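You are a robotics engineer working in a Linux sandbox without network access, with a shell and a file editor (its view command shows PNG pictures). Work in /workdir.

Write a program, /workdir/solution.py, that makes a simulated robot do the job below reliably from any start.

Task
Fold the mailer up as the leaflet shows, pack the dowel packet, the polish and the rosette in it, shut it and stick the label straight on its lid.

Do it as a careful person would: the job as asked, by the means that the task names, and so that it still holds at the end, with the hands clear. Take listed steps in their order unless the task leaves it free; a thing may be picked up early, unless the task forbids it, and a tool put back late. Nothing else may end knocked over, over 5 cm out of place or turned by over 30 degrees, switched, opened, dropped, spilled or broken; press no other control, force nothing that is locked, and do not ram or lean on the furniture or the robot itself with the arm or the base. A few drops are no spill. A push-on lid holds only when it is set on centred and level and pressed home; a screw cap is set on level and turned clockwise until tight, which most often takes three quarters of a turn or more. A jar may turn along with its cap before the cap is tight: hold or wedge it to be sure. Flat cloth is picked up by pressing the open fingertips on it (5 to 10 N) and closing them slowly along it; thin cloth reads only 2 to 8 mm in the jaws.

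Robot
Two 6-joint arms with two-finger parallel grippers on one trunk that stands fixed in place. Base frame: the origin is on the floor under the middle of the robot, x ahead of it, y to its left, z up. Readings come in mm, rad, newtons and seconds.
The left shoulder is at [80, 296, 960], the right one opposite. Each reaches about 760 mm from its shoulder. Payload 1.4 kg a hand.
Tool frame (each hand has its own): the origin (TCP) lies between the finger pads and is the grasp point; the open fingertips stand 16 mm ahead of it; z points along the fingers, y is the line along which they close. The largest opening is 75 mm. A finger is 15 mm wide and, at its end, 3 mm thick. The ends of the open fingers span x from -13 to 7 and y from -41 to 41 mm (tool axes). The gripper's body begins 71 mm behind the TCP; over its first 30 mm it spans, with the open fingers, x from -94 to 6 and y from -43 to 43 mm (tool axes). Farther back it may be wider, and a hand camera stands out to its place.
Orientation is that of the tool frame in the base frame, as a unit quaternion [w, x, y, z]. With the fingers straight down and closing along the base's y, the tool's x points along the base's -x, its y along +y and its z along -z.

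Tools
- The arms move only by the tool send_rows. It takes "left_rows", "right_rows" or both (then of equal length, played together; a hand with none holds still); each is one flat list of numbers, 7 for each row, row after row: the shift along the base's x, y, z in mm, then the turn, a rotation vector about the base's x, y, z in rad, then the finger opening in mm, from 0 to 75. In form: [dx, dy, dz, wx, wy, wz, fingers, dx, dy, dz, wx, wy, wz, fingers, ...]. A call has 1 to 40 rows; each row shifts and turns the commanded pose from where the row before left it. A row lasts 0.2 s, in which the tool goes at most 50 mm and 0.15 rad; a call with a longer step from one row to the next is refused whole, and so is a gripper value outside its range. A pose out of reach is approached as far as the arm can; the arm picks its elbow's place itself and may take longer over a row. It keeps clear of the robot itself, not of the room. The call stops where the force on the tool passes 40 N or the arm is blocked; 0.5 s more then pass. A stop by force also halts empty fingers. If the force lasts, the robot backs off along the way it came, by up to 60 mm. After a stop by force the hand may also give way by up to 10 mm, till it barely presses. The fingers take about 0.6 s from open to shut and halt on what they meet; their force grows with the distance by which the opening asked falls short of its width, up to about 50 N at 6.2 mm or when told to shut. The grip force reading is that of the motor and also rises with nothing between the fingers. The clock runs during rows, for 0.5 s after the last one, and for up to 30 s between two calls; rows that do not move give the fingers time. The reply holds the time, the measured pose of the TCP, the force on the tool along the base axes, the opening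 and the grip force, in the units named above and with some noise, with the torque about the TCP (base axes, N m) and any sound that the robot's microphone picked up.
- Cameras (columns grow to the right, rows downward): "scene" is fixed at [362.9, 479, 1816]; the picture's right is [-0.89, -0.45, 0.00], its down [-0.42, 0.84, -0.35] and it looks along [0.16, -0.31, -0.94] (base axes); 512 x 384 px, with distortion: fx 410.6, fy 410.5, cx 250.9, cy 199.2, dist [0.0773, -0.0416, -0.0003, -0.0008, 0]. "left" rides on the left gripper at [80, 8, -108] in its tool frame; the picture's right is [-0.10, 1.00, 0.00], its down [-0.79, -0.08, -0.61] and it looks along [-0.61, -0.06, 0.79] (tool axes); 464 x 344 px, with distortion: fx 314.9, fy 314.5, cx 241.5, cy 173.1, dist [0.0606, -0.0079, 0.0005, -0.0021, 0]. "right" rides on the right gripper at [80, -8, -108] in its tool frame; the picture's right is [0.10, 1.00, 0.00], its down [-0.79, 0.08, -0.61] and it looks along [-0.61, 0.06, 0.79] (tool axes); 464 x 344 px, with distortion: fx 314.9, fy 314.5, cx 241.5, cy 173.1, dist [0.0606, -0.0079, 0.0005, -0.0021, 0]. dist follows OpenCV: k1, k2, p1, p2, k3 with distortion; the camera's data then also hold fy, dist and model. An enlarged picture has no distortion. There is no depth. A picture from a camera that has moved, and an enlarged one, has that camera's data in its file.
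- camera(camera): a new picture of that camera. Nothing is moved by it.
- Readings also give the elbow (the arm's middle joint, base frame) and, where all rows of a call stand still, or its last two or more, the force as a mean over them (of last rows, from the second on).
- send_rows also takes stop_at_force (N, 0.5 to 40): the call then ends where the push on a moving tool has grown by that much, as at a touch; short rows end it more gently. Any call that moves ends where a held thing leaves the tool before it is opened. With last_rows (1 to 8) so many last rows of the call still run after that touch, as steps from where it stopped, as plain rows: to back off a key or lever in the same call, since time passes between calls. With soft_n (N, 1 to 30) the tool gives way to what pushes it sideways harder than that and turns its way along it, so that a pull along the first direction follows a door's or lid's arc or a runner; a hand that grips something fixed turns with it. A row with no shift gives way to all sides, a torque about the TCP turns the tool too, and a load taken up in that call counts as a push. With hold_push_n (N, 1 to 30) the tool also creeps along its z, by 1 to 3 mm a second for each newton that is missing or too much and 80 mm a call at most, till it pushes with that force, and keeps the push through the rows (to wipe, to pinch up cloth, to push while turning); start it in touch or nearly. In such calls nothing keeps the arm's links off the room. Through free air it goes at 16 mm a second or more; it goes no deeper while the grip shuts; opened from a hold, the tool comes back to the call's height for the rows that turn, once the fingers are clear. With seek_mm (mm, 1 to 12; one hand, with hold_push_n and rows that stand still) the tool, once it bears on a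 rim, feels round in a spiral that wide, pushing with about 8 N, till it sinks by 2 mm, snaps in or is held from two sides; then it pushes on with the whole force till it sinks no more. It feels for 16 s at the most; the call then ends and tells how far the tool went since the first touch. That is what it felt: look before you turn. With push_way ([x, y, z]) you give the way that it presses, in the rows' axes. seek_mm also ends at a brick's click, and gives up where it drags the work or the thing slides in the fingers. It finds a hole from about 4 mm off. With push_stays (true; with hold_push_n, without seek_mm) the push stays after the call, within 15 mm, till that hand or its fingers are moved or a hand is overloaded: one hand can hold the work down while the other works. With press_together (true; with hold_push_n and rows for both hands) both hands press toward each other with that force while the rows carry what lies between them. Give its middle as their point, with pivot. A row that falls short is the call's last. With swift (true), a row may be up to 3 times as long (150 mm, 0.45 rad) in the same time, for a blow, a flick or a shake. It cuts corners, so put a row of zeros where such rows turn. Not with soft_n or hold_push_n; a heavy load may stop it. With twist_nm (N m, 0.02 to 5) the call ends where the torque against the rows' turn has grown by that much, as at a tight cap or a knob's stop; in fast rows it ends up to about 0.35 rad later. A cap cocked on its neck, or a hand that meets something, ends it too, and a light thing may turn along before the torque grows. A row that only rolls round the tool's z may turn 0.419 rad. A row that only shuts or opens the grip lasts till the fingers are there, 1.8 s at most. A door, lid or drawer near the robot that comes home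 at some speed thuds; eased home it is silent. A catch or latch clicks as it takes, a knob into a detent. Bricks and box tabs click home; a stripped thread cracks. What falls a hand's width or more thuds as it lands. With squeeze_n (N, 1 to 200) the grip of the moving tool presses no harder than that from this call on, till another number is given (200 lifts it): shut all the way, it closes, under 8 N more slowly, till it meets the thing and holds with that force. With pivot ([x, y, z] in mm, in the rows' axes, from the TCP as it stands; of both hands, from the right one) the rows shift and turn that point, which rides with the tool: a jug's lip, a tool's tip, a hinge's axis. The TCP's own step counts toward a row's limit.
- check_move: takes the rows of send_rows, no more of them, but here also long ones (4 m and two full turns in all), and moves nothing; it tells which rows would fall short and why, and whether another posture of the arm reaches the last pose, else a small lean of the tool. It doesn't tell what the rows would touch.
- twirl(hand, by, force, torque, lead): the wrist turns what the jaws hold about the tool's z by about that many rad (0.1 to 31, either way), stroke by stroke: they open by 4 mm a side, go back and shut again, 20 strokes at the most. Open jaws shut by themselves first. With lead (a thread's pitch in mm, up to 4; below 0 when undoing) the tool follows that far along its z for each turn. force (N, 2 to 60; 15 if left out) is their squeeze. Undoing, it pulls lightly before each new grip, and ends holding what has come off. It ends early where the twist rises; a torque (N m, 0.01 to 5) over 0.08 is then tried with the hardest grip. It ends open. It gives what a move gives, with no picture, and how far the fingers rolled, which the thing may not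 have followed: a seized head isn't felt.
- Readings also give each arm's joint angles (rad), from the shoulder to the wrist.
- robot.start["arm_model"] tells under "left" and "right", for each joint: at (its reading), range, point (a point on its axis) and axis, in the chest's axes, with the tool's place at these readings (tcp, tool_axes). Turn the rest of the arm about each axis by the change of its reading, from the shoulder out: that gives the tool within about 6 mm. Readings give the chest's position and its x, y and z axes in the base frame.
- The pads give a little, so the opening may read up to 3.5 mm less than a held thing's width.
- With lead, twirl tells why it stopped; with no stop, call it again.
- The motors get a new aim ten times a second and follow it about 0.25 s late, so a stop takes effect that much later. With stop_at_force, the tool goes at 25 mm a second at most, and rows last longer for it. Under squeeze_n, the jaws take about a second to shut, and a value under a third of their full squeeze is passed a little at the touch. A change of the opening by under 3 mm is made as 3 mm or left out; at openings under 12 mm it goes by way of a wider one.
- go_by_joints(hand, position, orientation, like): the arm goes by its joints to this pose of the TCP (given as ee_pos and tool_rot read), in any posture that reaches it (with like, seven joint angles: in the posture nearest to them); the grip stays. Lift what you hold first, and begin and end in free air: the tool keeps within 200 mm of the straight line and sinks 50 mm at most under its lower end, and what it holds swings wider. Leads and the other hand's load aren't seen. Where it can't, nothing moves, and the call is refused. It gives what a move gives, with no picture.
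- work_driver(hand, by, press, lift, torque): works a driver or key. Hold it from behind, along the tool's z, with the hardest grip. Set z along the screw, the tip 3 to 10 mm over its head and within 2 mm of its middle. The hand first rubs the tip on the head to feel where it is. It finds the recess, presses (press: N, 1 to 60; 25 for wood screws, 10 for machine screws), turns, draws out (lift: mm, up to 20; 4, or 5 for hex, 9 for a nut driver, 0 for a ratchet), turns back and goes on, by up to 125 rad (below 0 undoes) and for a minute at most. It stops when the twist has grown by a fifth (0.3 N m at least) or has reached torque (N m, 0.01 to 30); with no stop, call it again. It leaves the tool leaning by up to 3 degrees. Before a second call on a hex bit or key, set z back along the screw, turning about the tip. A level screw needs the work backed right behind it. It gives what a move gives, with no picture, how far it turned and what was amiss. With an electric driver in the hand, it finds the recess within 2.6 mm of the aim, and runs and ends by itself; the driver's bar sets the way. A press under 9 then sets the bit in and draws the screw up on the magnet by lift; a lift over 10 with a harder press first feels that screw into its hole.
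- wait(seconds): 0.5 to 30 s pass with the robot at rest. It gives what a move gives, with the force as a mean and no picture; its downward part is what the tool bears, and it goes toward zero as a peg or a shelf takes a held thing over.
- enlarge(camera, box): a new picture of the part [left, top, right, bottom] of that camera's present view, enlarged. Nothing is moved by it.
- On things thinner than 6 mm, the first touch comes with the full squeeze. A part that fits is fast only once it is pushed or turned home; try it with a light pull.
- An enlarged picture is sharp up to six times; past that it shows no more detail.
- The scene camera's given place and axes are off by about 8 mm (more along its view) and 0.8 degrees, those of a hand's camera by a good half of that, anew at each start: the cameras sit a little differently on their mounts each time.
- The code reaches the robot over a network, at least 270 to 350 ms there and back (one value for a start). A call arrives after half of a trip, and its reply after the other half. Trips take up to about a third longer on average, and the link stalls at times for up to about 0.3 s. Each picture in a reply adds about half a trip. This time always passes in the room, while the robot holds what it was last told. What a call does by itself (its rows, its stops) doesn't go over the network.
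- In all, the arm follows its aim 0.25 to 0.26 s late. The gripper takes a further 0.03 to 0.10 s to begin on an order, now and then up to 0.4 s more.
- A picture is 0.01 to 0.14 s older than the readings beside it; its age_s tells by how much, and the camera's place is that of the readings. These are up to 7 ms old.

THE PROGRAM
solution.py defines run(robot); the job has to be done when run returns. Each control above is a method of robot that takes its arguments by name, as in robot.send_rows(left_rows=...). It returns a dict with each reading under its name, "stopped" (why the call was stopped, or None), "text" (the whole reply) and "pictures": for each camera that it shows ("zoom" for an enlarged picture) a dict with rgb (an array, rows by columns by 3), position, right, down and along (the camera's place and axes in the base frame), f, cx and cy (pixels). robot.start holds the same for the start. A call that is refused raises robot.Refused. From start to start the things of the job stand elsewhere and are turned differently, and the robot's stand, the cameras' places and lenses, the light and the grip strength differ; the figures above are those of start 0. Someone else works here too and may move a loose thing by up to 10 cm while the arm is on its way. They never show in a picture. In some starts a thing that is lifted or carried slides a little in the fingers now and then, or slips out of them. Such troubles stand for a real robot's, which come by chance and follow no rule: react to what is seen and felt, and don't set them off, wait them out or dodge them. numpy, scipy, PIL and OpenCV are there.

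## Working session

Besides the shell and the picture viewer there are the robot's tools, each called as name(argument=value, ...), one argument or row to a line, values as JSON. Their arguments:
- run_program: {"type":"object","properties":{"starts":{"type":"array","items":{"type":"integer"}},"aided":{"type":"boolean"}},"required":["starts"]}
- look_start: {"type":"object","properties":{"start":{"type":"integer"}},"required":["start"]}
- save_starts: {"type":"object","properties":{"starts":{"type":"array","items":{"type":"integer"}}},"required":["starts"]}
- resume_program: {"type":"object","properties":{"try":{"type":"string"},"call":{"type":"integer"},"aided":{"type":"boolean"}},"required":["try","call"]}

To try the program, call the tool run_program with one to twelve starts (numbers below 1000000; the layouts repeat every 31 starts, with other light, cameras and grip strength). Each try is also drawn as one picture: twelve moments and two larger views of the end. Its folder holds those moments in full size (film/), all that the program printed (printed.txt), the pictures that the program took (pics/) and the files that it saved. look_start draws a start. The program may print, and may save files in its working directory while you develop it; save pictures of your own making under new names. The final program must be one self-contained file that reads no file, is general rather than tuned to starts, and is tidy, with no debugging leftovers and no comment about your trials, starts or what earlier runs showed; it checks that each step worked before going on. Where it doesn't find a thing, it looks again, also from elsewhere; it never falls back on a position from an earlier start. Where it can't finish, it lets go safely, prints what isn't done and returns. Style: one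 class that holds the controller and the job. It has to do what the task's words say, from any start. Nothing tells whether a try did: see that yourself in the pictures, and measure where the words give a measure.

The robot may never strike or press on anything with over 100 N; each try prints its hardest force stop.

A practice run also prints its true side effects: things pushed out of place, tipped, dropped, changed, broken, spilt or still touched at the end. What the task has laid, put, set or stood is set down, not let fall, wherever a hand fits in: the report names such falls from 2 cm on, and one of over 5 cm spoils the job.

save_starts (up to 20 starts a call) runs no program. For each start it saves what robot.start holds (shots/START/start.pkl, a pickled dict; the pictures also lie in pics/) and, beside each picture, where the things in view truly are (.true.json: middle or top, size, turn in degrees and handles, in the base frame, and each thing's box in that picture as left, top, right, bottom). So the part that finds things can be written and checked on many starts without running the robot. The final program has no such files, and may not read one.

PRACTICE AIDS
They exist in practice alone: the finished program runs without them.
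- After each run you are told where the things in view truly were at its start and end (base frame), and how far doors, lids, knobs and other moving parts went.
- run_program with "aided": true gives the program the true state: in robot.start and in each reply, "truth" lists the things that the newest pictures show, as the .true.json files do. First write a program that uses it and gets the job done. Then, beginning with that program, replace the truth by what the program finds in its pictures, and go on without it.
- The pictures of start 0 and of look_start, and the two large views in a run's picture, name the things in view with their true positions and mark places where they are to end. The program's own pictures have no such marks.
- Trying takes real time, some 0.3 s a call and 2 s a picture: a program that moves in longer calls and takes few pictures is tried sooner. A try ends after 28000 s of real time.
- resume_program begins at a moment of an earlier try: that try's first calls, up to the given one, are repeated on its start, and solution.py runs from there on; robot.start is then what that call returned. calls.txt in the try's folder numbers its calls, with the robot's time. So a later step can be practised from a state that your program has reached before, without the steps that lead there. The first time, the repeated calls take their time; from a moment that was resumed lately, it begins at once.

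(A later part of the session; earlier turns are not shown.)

View /workdir/pics/a.png

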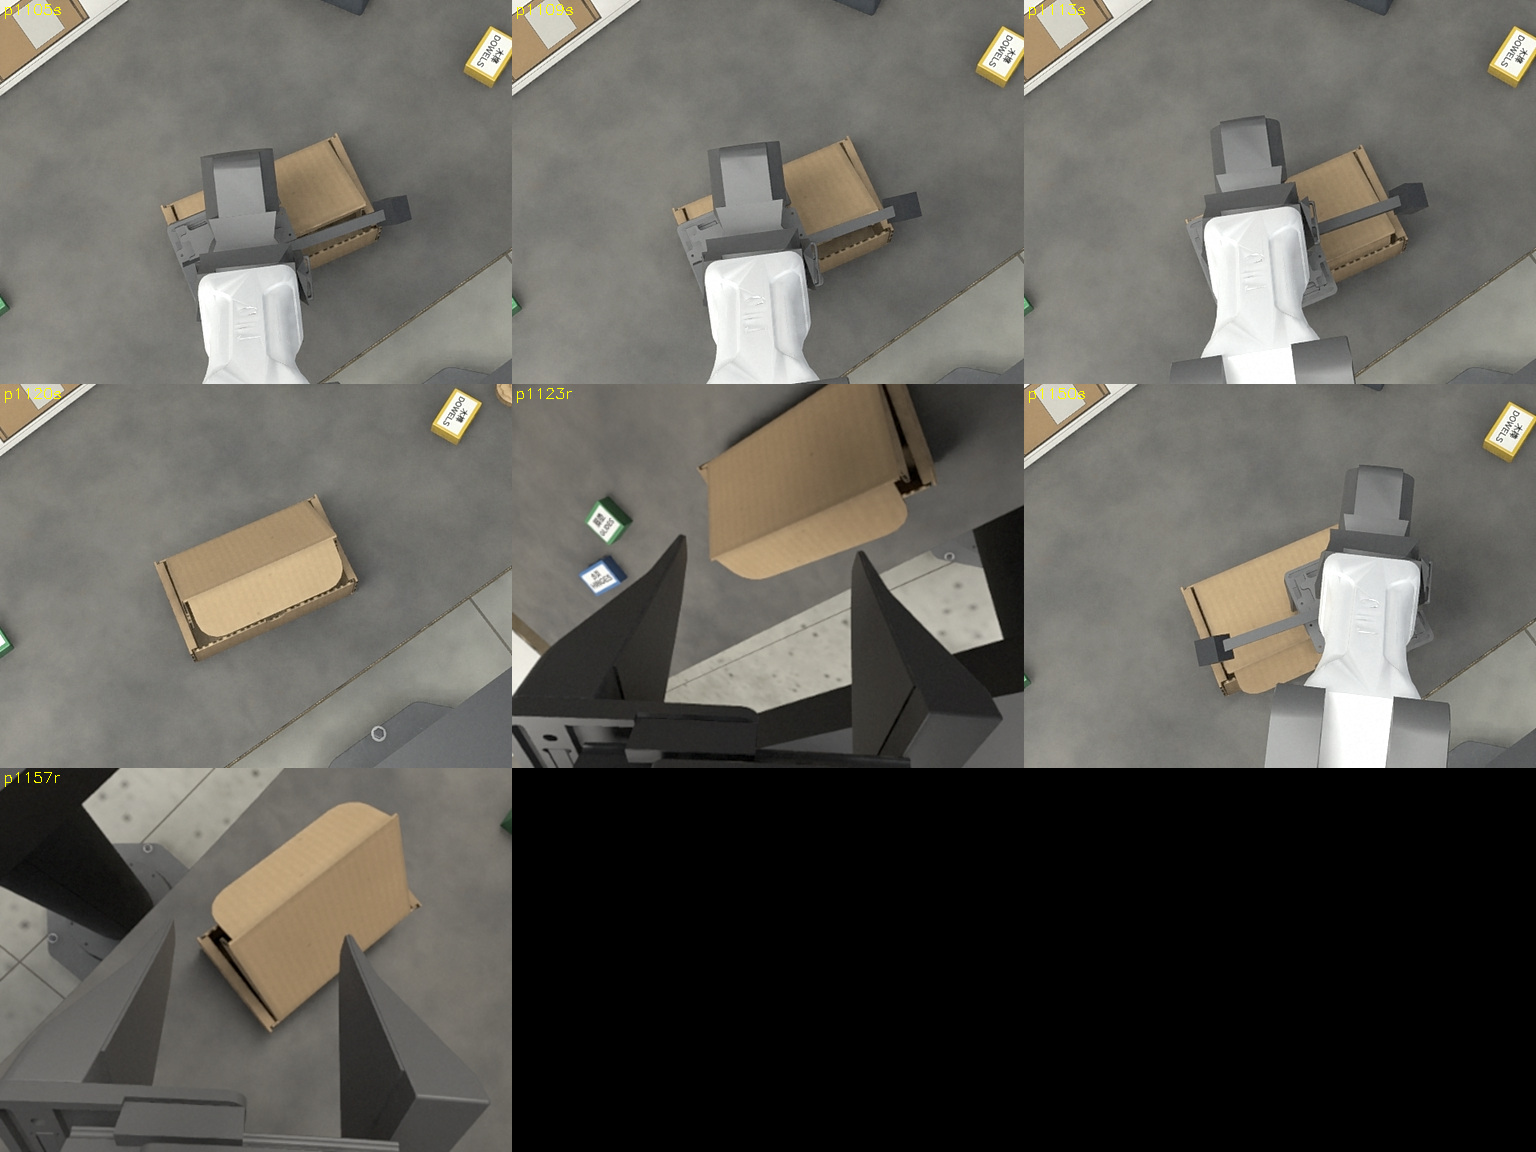

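```bash
cd /workdir/dev; ls; wc -l src/*.py; cat /tmp/dry1/out.txt | tail -20; ps aux | grep python | head
```

```text
__pycache__
base.py
bgdry.sh
build.sh
cal1.py
cal2.py
cal3.py
cal4.py
dev.py
dry.py
ed.py
exp.py
exp2.py
f.sh
g.sh
job.py
l.sh
lag.py
latch.py
layouts.pkl
lib.py
mont.py
off.py
planar
r.sh
rect.py
src
tip.py
vis.py
vis2.py
wrap.py
   457 src/10_head.py
   373 src/20_arm.py
   250 src/30_vision.py
   147 src/40_find.py
   132 src/45_inspect.py
   241 src/50_plan.py
   350 src/60_fold.py
   296 src/70_do.py
   307 src/80_job.py
  2553 total
4  @2[433, 194, -111]  ltfw:l -10  rtfw:l 9 FAIL there is no place at which the hands reach the mailer ['fold_once', 'relocate']  | 194s cpu 59
7   ltfw:l -8 FAIL there is no place at which the hands reach the mailer ['fold_once', 'relocate']  | 76s cpu 24
10  @1[417, 265, 30]  ltfw:l 5 @1[417, 220, -15]  rtfw:r 10  ltl:l 12 @1[417, 265, 8]  rtbw:l -2 @1[477, 235, -30]  rtfw:r 3 @1[312, 295, 83]  titlfe:r -0  titrbe:l -6  titrfe:l 7 @1[327, 220, 248]  titlbe:l 12  stbwu:r 12  stfwu:l -1  ltlow:l 10  ctlow:l 10  ltrow:r -1 @1[267, 160, 90]  ctrow:l 5 @1[402, 250, 263]  rtlow:l 8 @1[342, 265, 270] @1[267, 145, 90] @1[267, 130, 90]  rtrow:l -33 <futt> @2[342, 205, 0] <ptdp> <ptp> <ptr>  ftt:l 12  ftlw:l 10  ftrw:r 10  ptti:l 13  ptlh:l 15 <stm> @1[477, 280, -112] <ttl> <liotl>  :l 15 <pio>  | 2330s cpu 384
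12   ltfw:l -8 FAIL there is no place at which the hands reach the mailer ['fold_once', 'relocate']  | 77s cpu 25
14  @2[509, 238, 18]  ltfw:l -5  rtfw:r 13  ltl:l 7  rtbw:l 7  rtfw:r -10 @1[419, 313, 86]  titlbe:r 4  titlfe:r 2  titrbe:l -9 @1[404, 253, 243]  titrfe:r 10  stbwu:r 12  stfwu:l 7  ltlow:l 5  ctlow:l -3  ltrow:r 12 @1[389, 268, 303]  ctrow:r 4  rtrow:r -1 @1[389, 253, 273]  rtlow:l 10 <futt> @1[419, 193, 326] <ptdp> <ptp> <ptr>  ftt:l 11  ftlw:l 12  ftrw:r 12  ptti:l 9  ptlh:l 15 <stm> @1[419, 178, 273] <ttl> <liotl>  :l 15 <pio>  | 2061s cpu 278
15  @1[449, 165, -4]  ltfw:l -3  rtfw:r 12  ltl:l 12  rtbw:l -5  rtfw:r 1 @2[374, 255, -94]  titlbe:l -7  titlfe:l 10  titrbe:r 10  titrfe:r 14  stbwu:r 12  stfwu:l 5  ltlow:l 5  ctlow:l 9  ltrow:r 7  ctrow:r 9  rtlow:l 8 @1[419, 240, -71]  rtrow:r 9 <futt> @1[389, 210, -56] <ptdp> <ptp> <ptr>  ftt:l 12  ftlw:l 12  ftrw:r 12  ptti:l 11  ptlh:l 15 <stm> <ttl> <liotl>  :l 15 <pio>  | 1963s cpu 204
16  @1[415, 254, -166]  ltfw:l 8  rtfw:l 11  ltl:r 11 @1[490, 59, -368]  rtbw:l -7 @0[490, 59, -368]  rtfw:r -20 @2[325, 239, -271]  titlbe:r -3  titlfe:r 8  titrbe:l 11  titrfe:l 11  stbwu:r 8  stfwu:l -2  ltlow:r 11  ltrow:l 10 @2[580, -61, -443]  ctlow:l 6  ctrow:r 7  rtlow:l 3  rtrow:r 6 <futt> <ptdp> <ptp> FAIL the rosette is out of reach ['pack', 'pack_work']  | 1550s cpu 231
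17  @1[461, 136, -11]  ltfw:l 0  rtfw:r 13  ltl:l 13 @1[551, 196, 34]  rtbw:l 9  rtfw:r -5  titlfe:r -2 @2[461, 211, -93]  titlbe:l -1  titrbe:r 10  titrfe:r 13  stbwu:r 11  stfwu:l 11  ltlow:l 8  ctlow:l 9  ltrow:r 10  ctrow:r 7  rtlow:l 8  rtrow:r 8 <futt> @1[461, 121, -93] <ptdp> <ptp> <ptr>  ftt:l 12  ftlw:l 12  ftrw:r 12  ptti:l 4  ptlh:l 15 <stm> FAIL the label is out of reach ['take_label', 'label_grips']  | 1847s cpu 271
```

```bash
cd /workdir/dev; cat src/10_head.py src/60_fold.py
```

```text
"""Fold a mailer from its flat blank, pack three things in it, shut it and label it.

Units are mm, N and degrees; joint angles are in rad. Poses are those of the true fingertips. The box's own frame
has its origin under the middle of the base, x to the right of the box, y toward the lid and z up.
"""
import re
from collections import Counter
from functools import partial
from itertools import product

import cv2
import numpy as np
from scipy.ndimage import distance_transform_edt, map_coordinates, uniform_filter1d
from scipy.optimize import least_squares
from scipy.sparse import csr_matrix
from scipy.sparse.csgraph import dijkstra
from scipy.spatial import cKDTree
from scipy.spatial.distance import cdist
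from scipy.spatial.transform import Rotation

TABLE = 740.0
CARD = 3.0
X, Y, Z = np.eye(3)
MIDDLE = np.array([450.0, 150.0, TABLE])

SIDES = {"left": -1, "right": 1}
OTHER = {"left": "right", "right": "left"}
JOINTS = [0, 1, 3, 4, 5, 6]
TIP = np.array([-1.0, 0.0, 16.0])
DOWN = np.diag([-1.0, 1.0, -1.0])
FRICTION = np.radians([0.36, 1.45, 0.95, 0.85, 0.9, 0.78])
# Spread of the commanded pose (shift, turn) and of the joints' friction: at first, and what each move adds.
DOUBT = np.r_[[3.0] * 3, [0.008] * 3, 0.25 * FRICTION]
DRIFT = np.r_[[0.25] * 3, [0.0004] * 3, 0.015 * FRICTION]
DEADBAND = np.radians([0.05, 0.05, 0.07, 0.1, 0.1, 0.3])
PLAY = np.radians([0.2, 0.08, 0.05, 0.06, 0.1, 0.09])
STIFFNESS = np.array([80e3, 80e3, 80e3, 11e3, 11e3, 11e3])
# Spread of an arm's errors: joint zeros, foot shift and tilt, camera shift and turn, sag, link lengths.
ARM_ERRORS = np.r_[0.015, 0.03, 0.03, 0.04, 0.04, 0.05, [10.0] * 3, 0.006, 0.012, 0.005, [4.5] * 3, [0.007] * 3,
                   0.002, 0.002, 0.01, [3.0] * 4]
ARM_USUAL = np.r_[np.zeros(10), -0.022, np.zeros(10), -5, 0, -2, -3]

# Balls that cover a hand, from the fingertips back: x, y, z from the tips, the finger they ride on, radius.
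HAND = np.array([(x, s * y, z, s, r) for x, y, z, r in
                 [(0, 1, -5, 6), (-1, 2, -17, 7), (-13, 2, -20, 7), (-4, 5, -38, 10), (-24, 5, -40, 10),
                  (-7, 9, -60, 13), (-30, 9, -60, 13), (-50, 9, -66, 13),
                  (-10, 12, -80, 15), (-44, 12, -80, 15), (-78, 12, -82, 15)] for s in (-1, 1)]
                + [(x, y, -101, 0, 17) for x in (-9, -44, -78) for y in (-40, -14, 14, 40)]
                + [(-44, 0, -140, 0, 36), (-44, 0, -182, 0, 38), (8, 0, -135, 0, 14), (35, 0, -133, 0, 13),
                   (58, 0, -130, 0, 13), (84, 0, -127, 0, 26)], float)
# Points along the four edges of a finger, from the tip of its pad.
FINGER = np.array([(x, y, -back) for back in np.arange(0, 56, 1.5)
                   for x in (7, -7 - 0.75 * back) for y in (0, np.interp(back, (0, 2, 28, 58), (1.5, 3, 7, 19)))])
# Balls along the links: link, part of its length, offset toward the wrist's motor, radius.
ARM = [(2, 1.0, 64, 44), (2, 0.5, 14, 44), (1, 1.0, 0, 46), (1, 0.8, 0, 42), (1, 0.6, 0, 46), (1, 0.4, 0, 52),
       (1, 0.2, 0, 54), (1, 0.0, 0, 56), (0, 0.6, 0, 60), (0, 0.25, 0, 60)]
RADII = np.r_[HAND[:, 4], [ball[3] for ball in ARM]]
UPPER_ARM = len(RADII) - 2
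# How much nearer each ball may come to the card and the table while the fingers work on them.
TOUCH = np.r_[[60] * 6, [16] * 16, np.zeros(len(RADII) - 22)]

# The blank's right half: parent, a point on the hinge, the way out from the hinge, outline.
HALF_BLANK = {
    "base": (None, (0, 0), (0, 1), [(0, -51.6), (93.2, -51.6), (93.2, 51.6), (0, 51.6)]),
    "front wall": ("base", (0, -51.6), (0, -1),
                   [(0, -93), (5.2, -94.4), (9.1, -98.2), (10.5, -103.8), (89.7, -103.8), (89.7, -51.6), (0, -51.6)]),
    "back wall": ("base", (0, 51.6), (0, 1), [(0, 51.6), (89.7, 51.6), (89.7, 104.6), (0, 104.6)]),
    "lid": ("back wall", (0, 104.6), (0, 1), [(0, 104.6), (81.5, 104.6), (81.5, 204), (0, 204)]),
    "tuck": ("lid", (0, 204), (0, 1),
             [(0, 204), (77, 204), (77, 229.5), (75.6, 237), (70.7, 245.3), (63, 250.2), (55, 251.7), (0, 251.7)]),
    "front ear": ("front wall", (89.7, -72), (1, 0),
                  [(89.7, -101.8), (111, -100.4), (135.5, -85.8), (135.5, -58.3), (131.5, -54), (89.7, -54)]),
    "back ear": ("back wall", (89.7, 72), (1, 0),
                 [(89.7, 54.7), (131.5, 54.7), (135.7, 58.5), (135.7, 86), (111, 100.6), (89.7, 102.3)]),
    "wing": ("lid", (81.5, 137), (1, 0), [(81.5, 107), (88.5, 108.3), (96.5, 112), (104.5, 118.5), (112, 127.5),
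                                          (125.4, 149.5), (125.4, 182.5), (81.5, 197.5)]),
    "outer wall": ("base", (93.2, 0), (1, 0),
                   [(93.2, -51.6), (100, -52.6), (146.2, -52.6), (146.2, 52.4), (100, 52.4), (93.2, 51.6)]),
    "wall top": ("outer wall", (146.2, 0), (1, 0), [(146.2, -48.8), (153.15, -48.4), (153.15, 48.4), (146.2, 48.8)]),
    "inner wall": ("wall top", (153.15, 0), (1, 0), [(153.15, -48.4), (202, -45.7), (202, -9), (204.4, -8),
                                                     (204.4, 8), (202, 9), (202, 45.7), (153.15, 48.4)]),
}
# For some panels: the last one in their row, the row's length, and how far out it is pushed once it stands upright.
ROWS = {"front wall": ("front wall", 52.2, 39), "back wall": ("tuck", 200.1, 80),
        "left outer wall": ("left inner wall", 108.8, 84), "right outer wall": ("right inner wall", 108.8, 84)}
LID_FLAPS = ("tuck", "left wing", "right wing")
SLOT = (83.6, 88.0, 10.7)
# A crease gives way at this moment for each mm of its length, and keeps a share of the angle beyond its give.
CREASE, KEEPS, GIVE = 0.75, 0.64, 14.0
CLAMP = 26.0
BALANCE = np.array([0.0, 52.0, 0.0])

# The things to pack: length, width (0 if round), height.
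THINGS = {"dowel packet": (56, 36, 20), "polish": (45, 0, 18), "rosette": (42, 0, 18)}
SPOTS = {"dowel packet": (0, -15), "polish": (39, 22), "rosette": (-39, 22)}
LABEL = (60.0, 80.0)
# Where the label's middle goes, and how far it stands out from the fingertips that hold it.
LABEL_SPOT = np.array([25.0, 2.0, 56.0])
OVERHANG = 66.0
FEEDER = (120.0, 118.0, 75.0)
# How an edge shows: against what is not card, against other card, or by the dashes of its cut flutes.
BARE, SHADE, FLUTES = range(3)
CELL = 4.0
GRID = np.stack(np.meshgrid(np.arange(120, 1000, CELL), np.arange(-680, 760, CELL), [TABLE], indexing="ij"), -1)[:, :, 0]


def vec(*a):
    return np.array(a, float)


def unit(v):
    return v / np.linalg.norm(v, axis=-1, keepdims=True)


def exp(v):
    return cv2.Rodrigues(np.asarray(v, float))[0]


def log(R):
    w = 0.5 * vec(R[2, 1] - R[1, 2], R[0, 2] - R[2, 0], R[1, 0] - R[0, 1])
    s, c = np.linalg.norm(w), 0.5 * (np.trace(R) - 1)
    if s < 1e-4:
        return w if c > 0 else cv2.Rodrigues(R)[0].ravel()
    return w * np.arctan2(s, c) / s


def turn(axis, degrees):
    return exp(np.asarray(axis) * np.radians(degrees))


def cos(degrees):
    return np.cos(np.radians(degrees))


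def sin(degrees):
    return np.sin(np.radians(degrees))


def heading(v):
    return np.degrees(np.arctan2(v[1], v[0]))


def wrap(degrees, period=360):
    return (degrees + period / 2) % period - period / 2


def cross(a, b):
    return np.stack([a[..., 1] * b[..., 2] - a[..., 2] * b[..., 1], a[..., 2] * b[..., 0] - a[..., 0] * b[..., 2],
                     a[..., 0] * b[..., 1] - a[..., 1] * b[..., 0]], -1)


def dot(a, b):
    return (a * b).sum(-1)


def tool_axes(along, across):
    """Axes of a hand whose fingers point one way and close as nearly as they can along another."""
    z = unit(np.asarray(along, float))
    y = unit(across - z * (z @ across))
    return np.array([cross(y, z), y, z]).T


def pusher(push, tilt, lean, flip):
    """Axes of a hand that closes along a level way; its tips tilt ahead along that way and lean to its left."""
    tilted = turn(cross(Z, push), -tilt)
    return tool_axes(tilted @ turn(push, lean) @ -Z, flip * tilted @ push)


def grip_pose(foot, heading, lean):
    """Where the fingertips are, and the hand's axes, when it grips a thing that stands at a place."""
    R = turn(Z, heading) @ pusher(X, 0, lean, -1)
    return foot + 13 * Z + 6 * R[:, 2], R


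def leaning(rng, most, count):
    """Random axes of a hand that points down or leans by up to so much."""
    angles = rng.uniform((0, 0, -180), (360, most, 180), (count, 3))
    return Rotation.from_euler("ZYZ", angles, degrees=True).as_matrix() @ DOWN


def reaching(foot, tips):
    """Axes of a hand that leans out from its arm's foot as suits the reach to these places."""
    out = (tips - foot)[..., :2]
    tilt = np.interp(np.linalg.norm(out, axis=-1), (250, 450, 680), (0, -22, -52))
    return Rotation.from_euler("ZY", np.stack([heading(out.T), tilt], -1), degrees=True).as_matrix() @ DOWN


def levers(tcp, R, points, axes):
    """How far the hand's weight hangs out from the shoulder, the elbow and the wrist."""
    return cross(tcp + R @ vec(-40, 0, -120) - points[1:4], axes[1:4])[:, 2]


def line(a, b, step):
    """Postures along the straight way from one to another."""
    n = int(np.abs((b - a) * [1.3, 1.3, 1.1, 0.8, 0.8, 0.6]).max() / step) + 1
    return a + (b - a) * (np.arange(n)[:, None] + 1) / n


def camera_axes(pic):
    u, _, vt = np.linalg.svd(np.array([pic["right"], pic["down"], pic["along"]], float).T)
    return u @ vt


def pixel(d, pic):
    """Pixels of points given in the camera's own axes."""
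    z = np.maximum(d[..., 2], 1.0)
    x, y = d[..., 0] / z, d[..., 1] / z
    k = pic.get("dist", np.zeros(5))
    r2 = np.minimum(x * x + y * y, 2.0)
    m = 1 + k[0] * r2 + k[1] * r2 * r2
    return np.stack([pic["f"] * (x * m + 2 * k[2] * x * y + k[3] * (r2 + 2 * x * x)) + pic["cx"],
                     pic.get("fy", pic["f"]) * (y * m + k[2] * (r2 + 2 * y * y) + 2 * k[3] * x * y) + pic["cy"]], -1)


def project(points, pic):
    return pixel((points - pic["at"]) @ pic["R"], pic)


def rays(uv, pic):
    """Unit rays through pixels, in the base frame."""
    d = np.zeros(np.shape(uv)[:-1] + (3,)) + Z
    for _ in range(4):
        d[..., :2] += (uv - pixel(d, pic)) / pic["f"]
    return unit(d) @ pic["R"].T


def sample(image, uv, outside=0.0):
    return map_coordinates(image, np.moveaxis(uv[..., ::-1], -1, 0), order=1, cval=outside)


def on_plane(uv, pic, z):
    """Where the rays through pixels meet a level plane."""
    d = rays(np.asarray(uv, float), pic)
    return pic["at"] + d * ((z - pic["at"][2]) / np.minimum(d[..., 2], -1e-3))[..., None]


def blobs(mask):
    """Outlines of the separate parts of a mask."""
    found = cv2.findContours(mask.astype(np.uint8), cv2.RETR_EXTERNAL, cv2.CHAIN_APPROX_NONE)[0]
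    return [contour[:, 0] for contour in found if len(contour) > 12]


def filled(shape, polygon):
    return cv2.fillPoly(np.zeros(shape, np.uint8), [np.round(polygon).astype(np.int32)], 1) > 0


def hull(points):
    return cv2.convexHull(np.asarray(points, np.float32))[:, 0]


def block(middle, size, yaw=0.0):
    """Points through a box, or a disc if it has no width, that stands at a place on the table."""
    length, width, height = size
    if width:
        plan = np.array(list(product(*(np.linspace(-a / 2, a / 2, int(a / 10) + 2) for a in (length, width)))))
    else:
        plan = np.array([(r * cos(a), r * sin(a)) for r in (length / 5, length / 2) for a in range(0, 360, 20)])
    points = [np.c_[plan, np.full(len(plan), z)] for z in np.linspace(0, height, int(height / 12) + 2)]
    return np.concatenate(points) @ turn(Z, yaw).T + vec(middle[0], middle[1], TABLE)


def disc(radius):
    return cv2.getStructuringElement(cv2.MORPH_ELLIPSE, (2 * radius + 1,) * 2)


def blank_panels():
    """Each panel's hinge, its map (4 pixels a mm), and points over its face and along its rim."""
    panels = {}
    for part, (parent, hinge, way, outline) in HALF_BLANK.items():
        outline = np.array(outline, float)
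        if way[0] == 0:
            layouts = [(part, parent, 1, np.r_[outline, outline[::-1] * [-1, 1]])]
        else:
            layouts = [(f"{side} {part}", parent if parent in panels else f"{side} {parent}", s, outline[::s] * [s, 1])
                       for side, s in SIDES.items()]
        for name, mother, s, polygon in layouts:
            polygon = polygon[(polygon[:, 0] != 0) | (part == "front wall") & (polygon[:, 1] < -60)]
            loops = [polygon] + [vec((a, -SLOT[2]), (a, SLOT[2]), (b, SLOT[2]), (b, -SLOT[2]))
                                 for a, b in (SLOT[:2], (-SLOT[1], -SLOT[0])) if part == "base"]
            rim, normals = [], []
            for loop in loops:
                for a, b in zip(loop, np.roll(loop, -1, 0)):
                    length = np.linalg.norm(b - a)
                    count = int((length - 1) / 4)
                    for u in (np.arange(count) + 0.5) / max(count, 1):
                        rim.append([*(a + (b - a) * (1.5 + u * (length - 3)) / length), CARD / 2])
                        normals.append([(b - a)[1] / length, (a - b)[0] / length, 0])
            corner = polygon.min(0) - 1
            image = np.zeros((4 * (np.ptp(polygon, axis=0) + 2)).astype(int)[::-1], np.uint8)
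            cv2.fillPoly(image, [np.round(4 * (loop - corner)).astype(np.int32) for loop in loops], 1)
            face = np.argwhere(image[14::28, 14::28])[:, ::-1] * 7 + 3.5 + corner
            out = vec(s * way[0], way[1], 0)
            panels[name] = dict(parent=mother, hinge=vec(s * hinge[0], hinge[1], CARD / 2), out=out, axis=cross(out, Z),
                                corner=corner, map=image, rim=np.array(rim), normals=np.array(normals),
                                points=np.r_[rim, np.c_[face, np.full(len(face), CARD / 2)]],
                                chain=[name] + (panels[mother]["chain"] if mother else []))
            reach = (polygon - panels[name]["hinge"][:2]) @ out[:2]
            panels[name]["moment"] = CREASE * np.ptp(polygon[reach < 1] @ cross(out, Z)[:2])
    return panels


def over(name, points):
    """Which points, given in the flat blank's frame, lie over or under a panel."""
    panel = PANELS[name]
    size = np.array(panel["map"].shape[::-1])
    u, v = np.clip(4 * (points[:, :2] - panel["corner"]) + 0.5, 0, size - 1).astype(int).T
    return panel["map"][v, u] > 0


PANELS = blank_panels()
NAMES = list(PANELS)
# All points along the panels' rims: their panels, their ways out, and which lie on a cut, not on a crease.
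RIM, OUTWARD = (np.concatenate([PANELS[name][key] for name in NAMES]) for key in ("rim", "normals"))
OWNER = np.repeat(np.arange(len(NAMES)), [len(PANELS[name]["rim"]) for name in NAMES])
CUT = ~np.any([over(name, RIM + 0.7 * OUTWARD) for name in NAMES], 0)
# The panel of each of the card's points.
SOURCE = np.repeat(np.arange(len(NAMES)), [len(PANELS[name]["points"]) for name in NAMES])
# For each crease, the panels that it carries.
RIDES = {name: np.array([name in PANELS[other]["chain"] for other in NAMES]) for name in NAMES}


def panel_frames(angles):
    """For each panel, the turn and shift that take it from the flat blank to its folded place."""
    frames = {"base": (np.eye(3), np.zeros(3))}
< truncated lines 325-592 >
...p in product(SIDES, (-10, 5, 20, 35), (20, 35, 50, 65), (1, -1))]
        return self.lay_out(angles, [name], script, choices, self.presses(self.base_area() + self.side_areas(angles)))

    @staticmethod
    def flap_way(angles, name, top, along, reach, lever, gives, slope, veer, roll):
        """The shut fingers sweep an ear or a wing round toward the panel that bears it, which gives way a little."""
        panel, rest, wall = PANELS[name], angles[name], PANELS[name]["parent"]
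        point, inward = vec(panel["hinge"][0], along, 0) + reach * panel["out"], -PANELS[wall]["out"]
        way = []
        for angle in np.linspace(rest, top, 10):
            give = np.interp(angle - rest, (0, 15), (0, 1)) * np.interp(angle, (20, 90, 150), gives)
            folds = {name: angle, wall: angles[wall] + give}
            R = tool_axes(-panel["out"] * cos(slope) - Z * sin(slope), inward) @ turn(Z, roll)
            R = turn(cross(panel["out"], inward), np.interp(angle, (30, 130), veer)) @ R
            tip, normal = touching({**angles, **folds}, name, point, R, 0)
            way.append(stop(tip, R, 0, folds, normal * spring(name, rest, angle) / lever))
        first = way[0]
        outside = first["tip"] + 10 * (panel["out"] * sin(rest) - inward * cos(rest))
        return [stop(outside - back * first["R"][:, 2], first["R"]) for back in (55, 0)] + way

    @staticmethod
    def flap_choices(slopes, veers):
        return [(abs(slope - slopes[2]) / 15 + abs(veer[0] - veers[0][0]) / 10 + (roll % 180 > 0), slope, veer, roll)
                for slope, veer, roll in product(slopes, veers, range(0, 360, 45))]

    def ear_work(self, angles, name):
        script = partial(self.flap_way, angles, name, 158, 1.05 * PANELS[name]["hinge"][1], 31, 31, (6, 0, -10))
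        choices = self.flap_choices((30, 42, 55, 70), ((0, 0), (0, 30), (-20, -20), (-20, 10), (15, 35)))
        return self.lay_out(angles, [name], script, choices, self.presses(self.base_area() + self.side_areas(angles)))

    def wing_work(self, angles, name):
        """The fingers come from the front and begin on the wing's edge, for the lid yields first to a push nearer in."""
        script = partial(self.flap_way, angles, name, 163, 149, 31, 26, (10, 0, -17))
        choices = self.flap_choices((15, 23, 31, 42), ((42, 42), (42, 25), (52, 52), (35, 55), (32, 32)))
        cards = [card_points({**pushed_back(angles), name: angle}) for angle in np.linspace(angles[name], 163, 10)]
        return dict(self.lay_out(angles, [name], script, choices), holds=self.clear_of([self.clamps(SIDES, True)], cards))

    def roll_work(self, angles, side):
        """One finger raises a creased side wall and backs it, while the other pushes its inner part over and down."""
        s, names = SIDES[side], [f"{side} {part}" for part in ("outer wall", "wall top", "inner wall")]
        outer, top, inner = (angles[name] for name in names)
        # The two upper creases' angles, the pad's distance from the last one, the hand's least tilt, the push.
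        steps = [*np.linspace((top, inner, 38, 10, 0), (80, 70, 43, 10, 2.2), 6),
                 (76, 86, 38, 5, 2.4), (68, 104, 32, 0, 2.4), (64, 116, 27, 0, 2.4)]

        def script(across, flatter, lean, flip):
            way, steep = [], np.interp(top + inner, (55, 80), (60, 50)) - flatter
            for angle in np.linspace(outer - 3, 89, 5):
                R = pusher(-s * X, np.interp(angle, (40, 80), (45, steep)), lean, flip)
                pad, normal = touching({**angles, names[0]: angle}, names[0], vec(s * 133, across, 0), R, -flip)
                way.append(stop(pad + flip * 37 * R[:, 1], R, 74, {names[0]: angle}, normal * (angle - outer) / 35))
            for *folds, reach, least, push in steps:
                folds, point = dict(zip(names, (89, *folds))), vec(s * (153 + reach), across, 0)
                x, _, z = placed({**angles, **folds}, names[2], point)
                slant = max(least, heading((96 - s * x, z - 41)))
                R = pusher(-s * X, slant, lean, flip)
                pad, normal = touching({**angles, **folds}, names[2], point, R, flip)
                opening = (max(95 - s * pad[0], 0) + 1) / cos(slant)
                way.append(stop(pad - flip * opening / 2 * R[:, 1], R, opening, folds, normal * push - 2 * s * X))
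            first = way[0]
            start = [stop(first["tip"] + 8 * s * X - back * first["R"][:, 2], first["R"], 74) for back in (50, 0)]
            return start + way + [stop(way[-1]["tip"] - 55 * R[:, 2], R, 24, folds)]

        choices = [(lean / 10 + abs(y) / 12 + flatter / 2, y, flatter, -s * lean, flip) for y, flatter, lean, flip in
                   product((-24, -12, 0, 12), (0, 5), (5, 15, 25, 35), (1, -1))]
        return self.lay_out(angles, row_and_ears(side), script, choices, self.presses(self.base_area((-10 * s, -70 * s))),
                            *[self.clamps([OTHER[side]])] * int(locked(angles, OTHER[side])))

    def tuck_work(self, angles, top):
        """While the other hand holds the lid, the shut fingers push the tuck round, at first by its edge."""
        rest = angles["tuck"]

        def script(across, tilt, lean, flip):
            R, way = pusher(Y, tilt, lean, flip), []
            for angle in np.linspace(rest, top, 9):
                tip, normal = touching({**angles, "tuck": angle}, "tuck", vec(across, 237, 0), R, 0)
                way.append(stop(tip, R, 0, {"tuck": angle}, normal * spring("tuck", rest, angle) / 23))
            outside = way[0]["tip"] - 10 * unit(way[0]["force"])
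            return [stop(outside + back * (Z - 0.4 * R[:, 2]), R) for back in (35, 0)] + way

        choices = [(abs(lean) / 10 + abs(across) / 20 + abs(tilt - 35) / 4, across, tilt, lean, flip) for across, tilt, lean, flip in
                   product((-30, 0, 30), (20, 28, 35, 45), (-30, -15, 0, 15, 30), (1, -1))]
        return self.lay_out(angles, ["tuck"], script, choices, self.clamps(lid=panel_frames(angles)["lid"]))

    def enter_work(self, angles):
        """The fingers straddle the crease between lid and tuck and bring it down, the tuck bent in to pass the front wall."""
        upright = 90 - angles["back wall"]
        lid, tuck = angles["lid"] - upright, angles["tuck"]
        seat = max(40, lid + 10)
        # The lid's and the tuck's angles, a pad's distance from their crease, the hand's tilt, the jaws' slack, the push.
        marks = [(lid, tuck, 35, -12, 8, 0), (0.6 * lid + 0.4 * seat - 6, tuck + 12, 38, -14, 5, 1.4),
                 (0.15 * lid + 0.85 * seat + 2, tuck - 5, 37, -9, 1, 1.8), (seat - 4, 86, 36, -5, -1, 2),
                 (seat + 3, 104, 37, -3, 1, 2.1), (seat / 2 + 30, 123, 36, 7, -1, 2.3), (67, 116, 34, 23, -5, 2.2),
                 (70, 105, 37, 30, -8, 1.9), (74, 100, 34, 18, None, 2.5), (78, 97, 32, 8, None, 2.8)]

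        def script(tilts, lean, flip):
            way = []
            for *folds, reach, tilt, slack, push in marks:
                folds = {"lid": folds[0] + upright, "tuck": folds[1]}
                frames, R = panel_frames({**angles, **folds}), pusher(Y, np.clip(tilt, *tilts), lean, flip)
                (top, on_top), (front, on_front), closing = frames["lid"], frames["tuck"], flip * R[:, 1]
                if slack is None:
                    opening = reach + 30 - tilt
                    tip = top @ vec(0, 204 - reach, 0) + on_top - opening / 2 * closing
                else:
                    pad = front @ vec(0, 204 + reach, 0) + on_front
                    opening = min((on_top - pad) @ top[:, 2] / (closing @ top[:, 2]) + slack, 73)
                    tip = pad + opening / 2 * closing
                way.append(stop(tip - 7 * abs(sin(lean)) * R[:, 2], R, opening, folds, -push * Z))
            above = [stop(way[0]["tip"] + height * Z, pusher(Y, tilt, lean, flip), way[0]["opening"])
                     for height, tilt in ((45, 10), (18, 0))]
            return above + way + [stop(tip + 50 * Z, R, opening)]

        choices = [(lean ** 2 / 25 + (30 - tilts[1]) + (tilts[0] + 12) / 3, tilts, lean, flip) for tilts, lean, flip in
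                   product(((-12, 30), (-7, 30), (-3, 30), (-7, 25), (0, 25)), (-20, -10, 0, 10, 20), (1, -1))]
        return self.lay_out(angles, ["lid", "front wall"], script, choices)

    def home_work(self, angles):
        """Both fingertips press the lid home near its front edge."""
        def script(across, tilt, flip):
            R, way = pusher(X, 0, tilt, flip), []
            for angle, push in zip(np.linspace(angles["lid"] - 2, 91, 5), (0, 3, 4, 4, 6)):
                tip = placed({**angles, "lid": angle}, "lid", vec(across, 184, 0)) + sole(R) * Z
                way.append(stop(tip, R, 28, {"lid": angle}, -push * Z))
            return [stop(way[0]["tip"] + height * Z, R, 28) for height in (45, 10)] + way + [stop(tip + 50 * Z, R, 28)]

        choices = [(abs(tilt) / 10 + abs(across) / 10, across, tilt, flip)
                   for across, tilt, flip in product((-25, 0, 25), range(-45, 46, 15), (1, -1))]
        return self.lay_out(angles, ["lid"], script, choices)

    def grips(self, name):
        """Headings and leans in which the right hand can take a thing off the table, with their room to spare."""
        thing, (length, width, _) = self.things[name], THINGS[name]
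        found = np.array(list(product(thing["yaw"] + np.arange(0, 360, 90 if width else 15), range(10, 61, 5))))
        tips, Rs = (np.array(part) for part in zip(*(grip_pose(thing["middle"] * [1, 1, 0] + TABLE * Z, *grip) for grip in found)))
        q, slack = self.solve("right", np.stack([tips, tips + 70 * Z], 1), Rs[:, None])
        self.map_room(without=name)
        gaps = self.gaps(self.balls("right", q, 72.0), *self.surroundings("right")[:2]) + 9 * (np.arange(len(RADII)) < 6)
        self.map_room()
        spare = np.minimum(gaps.min((1, 2)), 60 * slack.min(1) - 3)
        return found[spare > 2], np.minimum(spare[spare > 2], 10)

    def pack_work(self, angles, name):
        """The right hand, leaning away from the lid, sets a thing down in the tray, clear of what is packed."""
        (length, width, height), (grips, spare), rng = THINGS[name], self.grips(name), np.random.default_rng(2)
        if not len(grips):
            raise Failure(f"the {name} is out of reach")
        card, packed = cKDTree(card_points(angles)), cKDTree(np.concatenate([[1e3 * Z], *self.packed.values()]))

        def script(x, y, heading, lean, grip, yaw):
            tip, R = grip_pose(vec(x, y, CARD + 1 + length / 2 * abs(sin(lean - grip[1]))), heading, lean)
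            opening = (length if abs(cos(yaw - heading)) > 0.5 or not width else width) + 9
            return [stop(tip + share * (Z - lean / 90 * Y), R, opening) for share in (95, 65, 40, 20, 0)]

        choices = []
        for n in rng.integers(len(grips), size=1500):
            x, y, heading, lean = rng.normal((*SPOTS[name], 0, grips[n, 1]), (6, 5, 12 if width else 20, 8))
            settings = x, y, heading, lean, grips[n], heading + self.things[name]["yaw"] - grips[n, 0]
            way, body = script(*settings), block((x, y), THINGS[name], settings[-1]) + (CARD - TABLE) * Z
            balls = np.array([s["tip"] + (HAND[:, :3] + np.outer(HAND[:, 3], Y) * s["opening"] / 2) @ s["R"].T for s in way])
            over_floor = balls[..., 2] > 15
            gap = min((card.query(balls)[0] - HAND[:, 4])[over_floor].min(), (packed.query(balls)[0] - HAND[:, 4]).min() + 3,
                      packed.query(body)[0].min(), *(np.r_[70, 49] - body[:, :2].max(0)), *(body[:, :2].min(0) + [70, 46]))
            if gap > 0 and abs(lean - grips[n, 1]) < 16:
                choices.append((20 - 2 * min(gap, 6) - spare[n] / 2 + abs(lean - grips[n, 1]) / 5
                                + np.hypot(*(vec(x, y) - SPOTS[name])) / 4 - 5, *settings))
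        if not choices:
            raise Failure(f"there is no room for the {name}")
        return dict(self.lay_out(angles, ["base"], script, sorted(choices, key=lambda choice: choice[0])[:120]), hands=["right"])

    def peel_way(self, tilt, lean, flip):
        """The fingertips' places on their way round the label's free end and up off the feeder, and the hand's axes."""
        middle, yaw = self.label
        inward = -turn(Z, yaw) @ X
        marks = np.array([(-45, 45), (-30, 0), (0, 0), (9, 22), (15, 36), (21, 50), (21, 85)])
        return middle + (LABEL[1] / 2 - OVERHANG) * inward + marks @ [inward, Z], pusher(inward, tilt, lean, flip)

    @staticmethod
    def lay_way(side, grip, reach=OVERHANG, aside=0.0, skew=0.0):
        """The label's far edge goes onto the lid, the rest is lowered round that edge, and the open jaws draw back."""
        ahead, R = side * Y, pusher(side * Y, 52, grip[1] + skew, grip[2])
        far = LABEL_SPOT + LABEL[1] / 2 * ahead - aside * cross(Z, ahead)
        tips = [far + reach * (Z * sin(slope) - ahead * cos(slope)) + height * Z
                for slope, height in ((38, 60), (38, 22), (38, 0), (23, 0), (11, 0), (3, 0))]
        opened = tips[-1] + 8 * grip[2] * R[:, 1]
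        return [stop(tip, R) for tip in tips] + [stop(opened - back * ahead + up * Z, R, 16)
                                                 for back, up in ((0, 0), (30, 0), (50, 45))]

    def label_grips(self):
        """The hand that best reaches the label on its feeder, and the grips in which it can take it, with their drawbacks."""
        found = []
        for hand, *grip in product(SIDES, (44, 52, 60), (-20, 0, 20), (1, -1)):
            q, slack = self.solve(hand, *self.peel_way(*grip))
            gaps = self.gaps(self.balls(hand, q, 34.0), *self.surroundings(hand)[:2])[:, 22:]
            spare = min(gaps.min(), 80 * slack.min() - 4, 10)
            if spare > 0:
                found.append((10 - spare + abs(grip[0] - 52) / 4 + abs(grip[1]) / 5, hand, grip))
        if not found:
            raise Failure("the label is out of reach")
        return min(found)[1], [(drawback, grip) for drawback, hand, grip in found if hand == min(found)[1]]

    def label_work(self, angles, hand, grips):
        """A hand lays the label on the lid, from the front or from behind."""
        choices = [(drawback, side, grip) for drawback, grip in grips for side in (1, -1)]
        return dict(self.lay_out(angles, ["base"], self.lay_way, choices), hands=[hand])

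    def dab_work(self, angles, middle):
        """Both fingertips press the label down, from one end to the other."""
        def script(side, lean, flip):
            R = pusher(X, 0, lean, flip)
            tips = [middle + side * y * Y + sole(R) * Z for y in (30, 10, -10, -30)]
            return [stop(tip, R, 28) for tip in (tips[0] + 45 * Z, *tips, tips[-1] + 45 * Z)]

        choices = [(abs(lean) / 10 + (side < 0), side, lean, flip)
                   for side, lean, flip in product((1, -1), range(-45, 46, 15), (1, -1))]
        return self.lay_out(angles, ["base"], script, choices)
```

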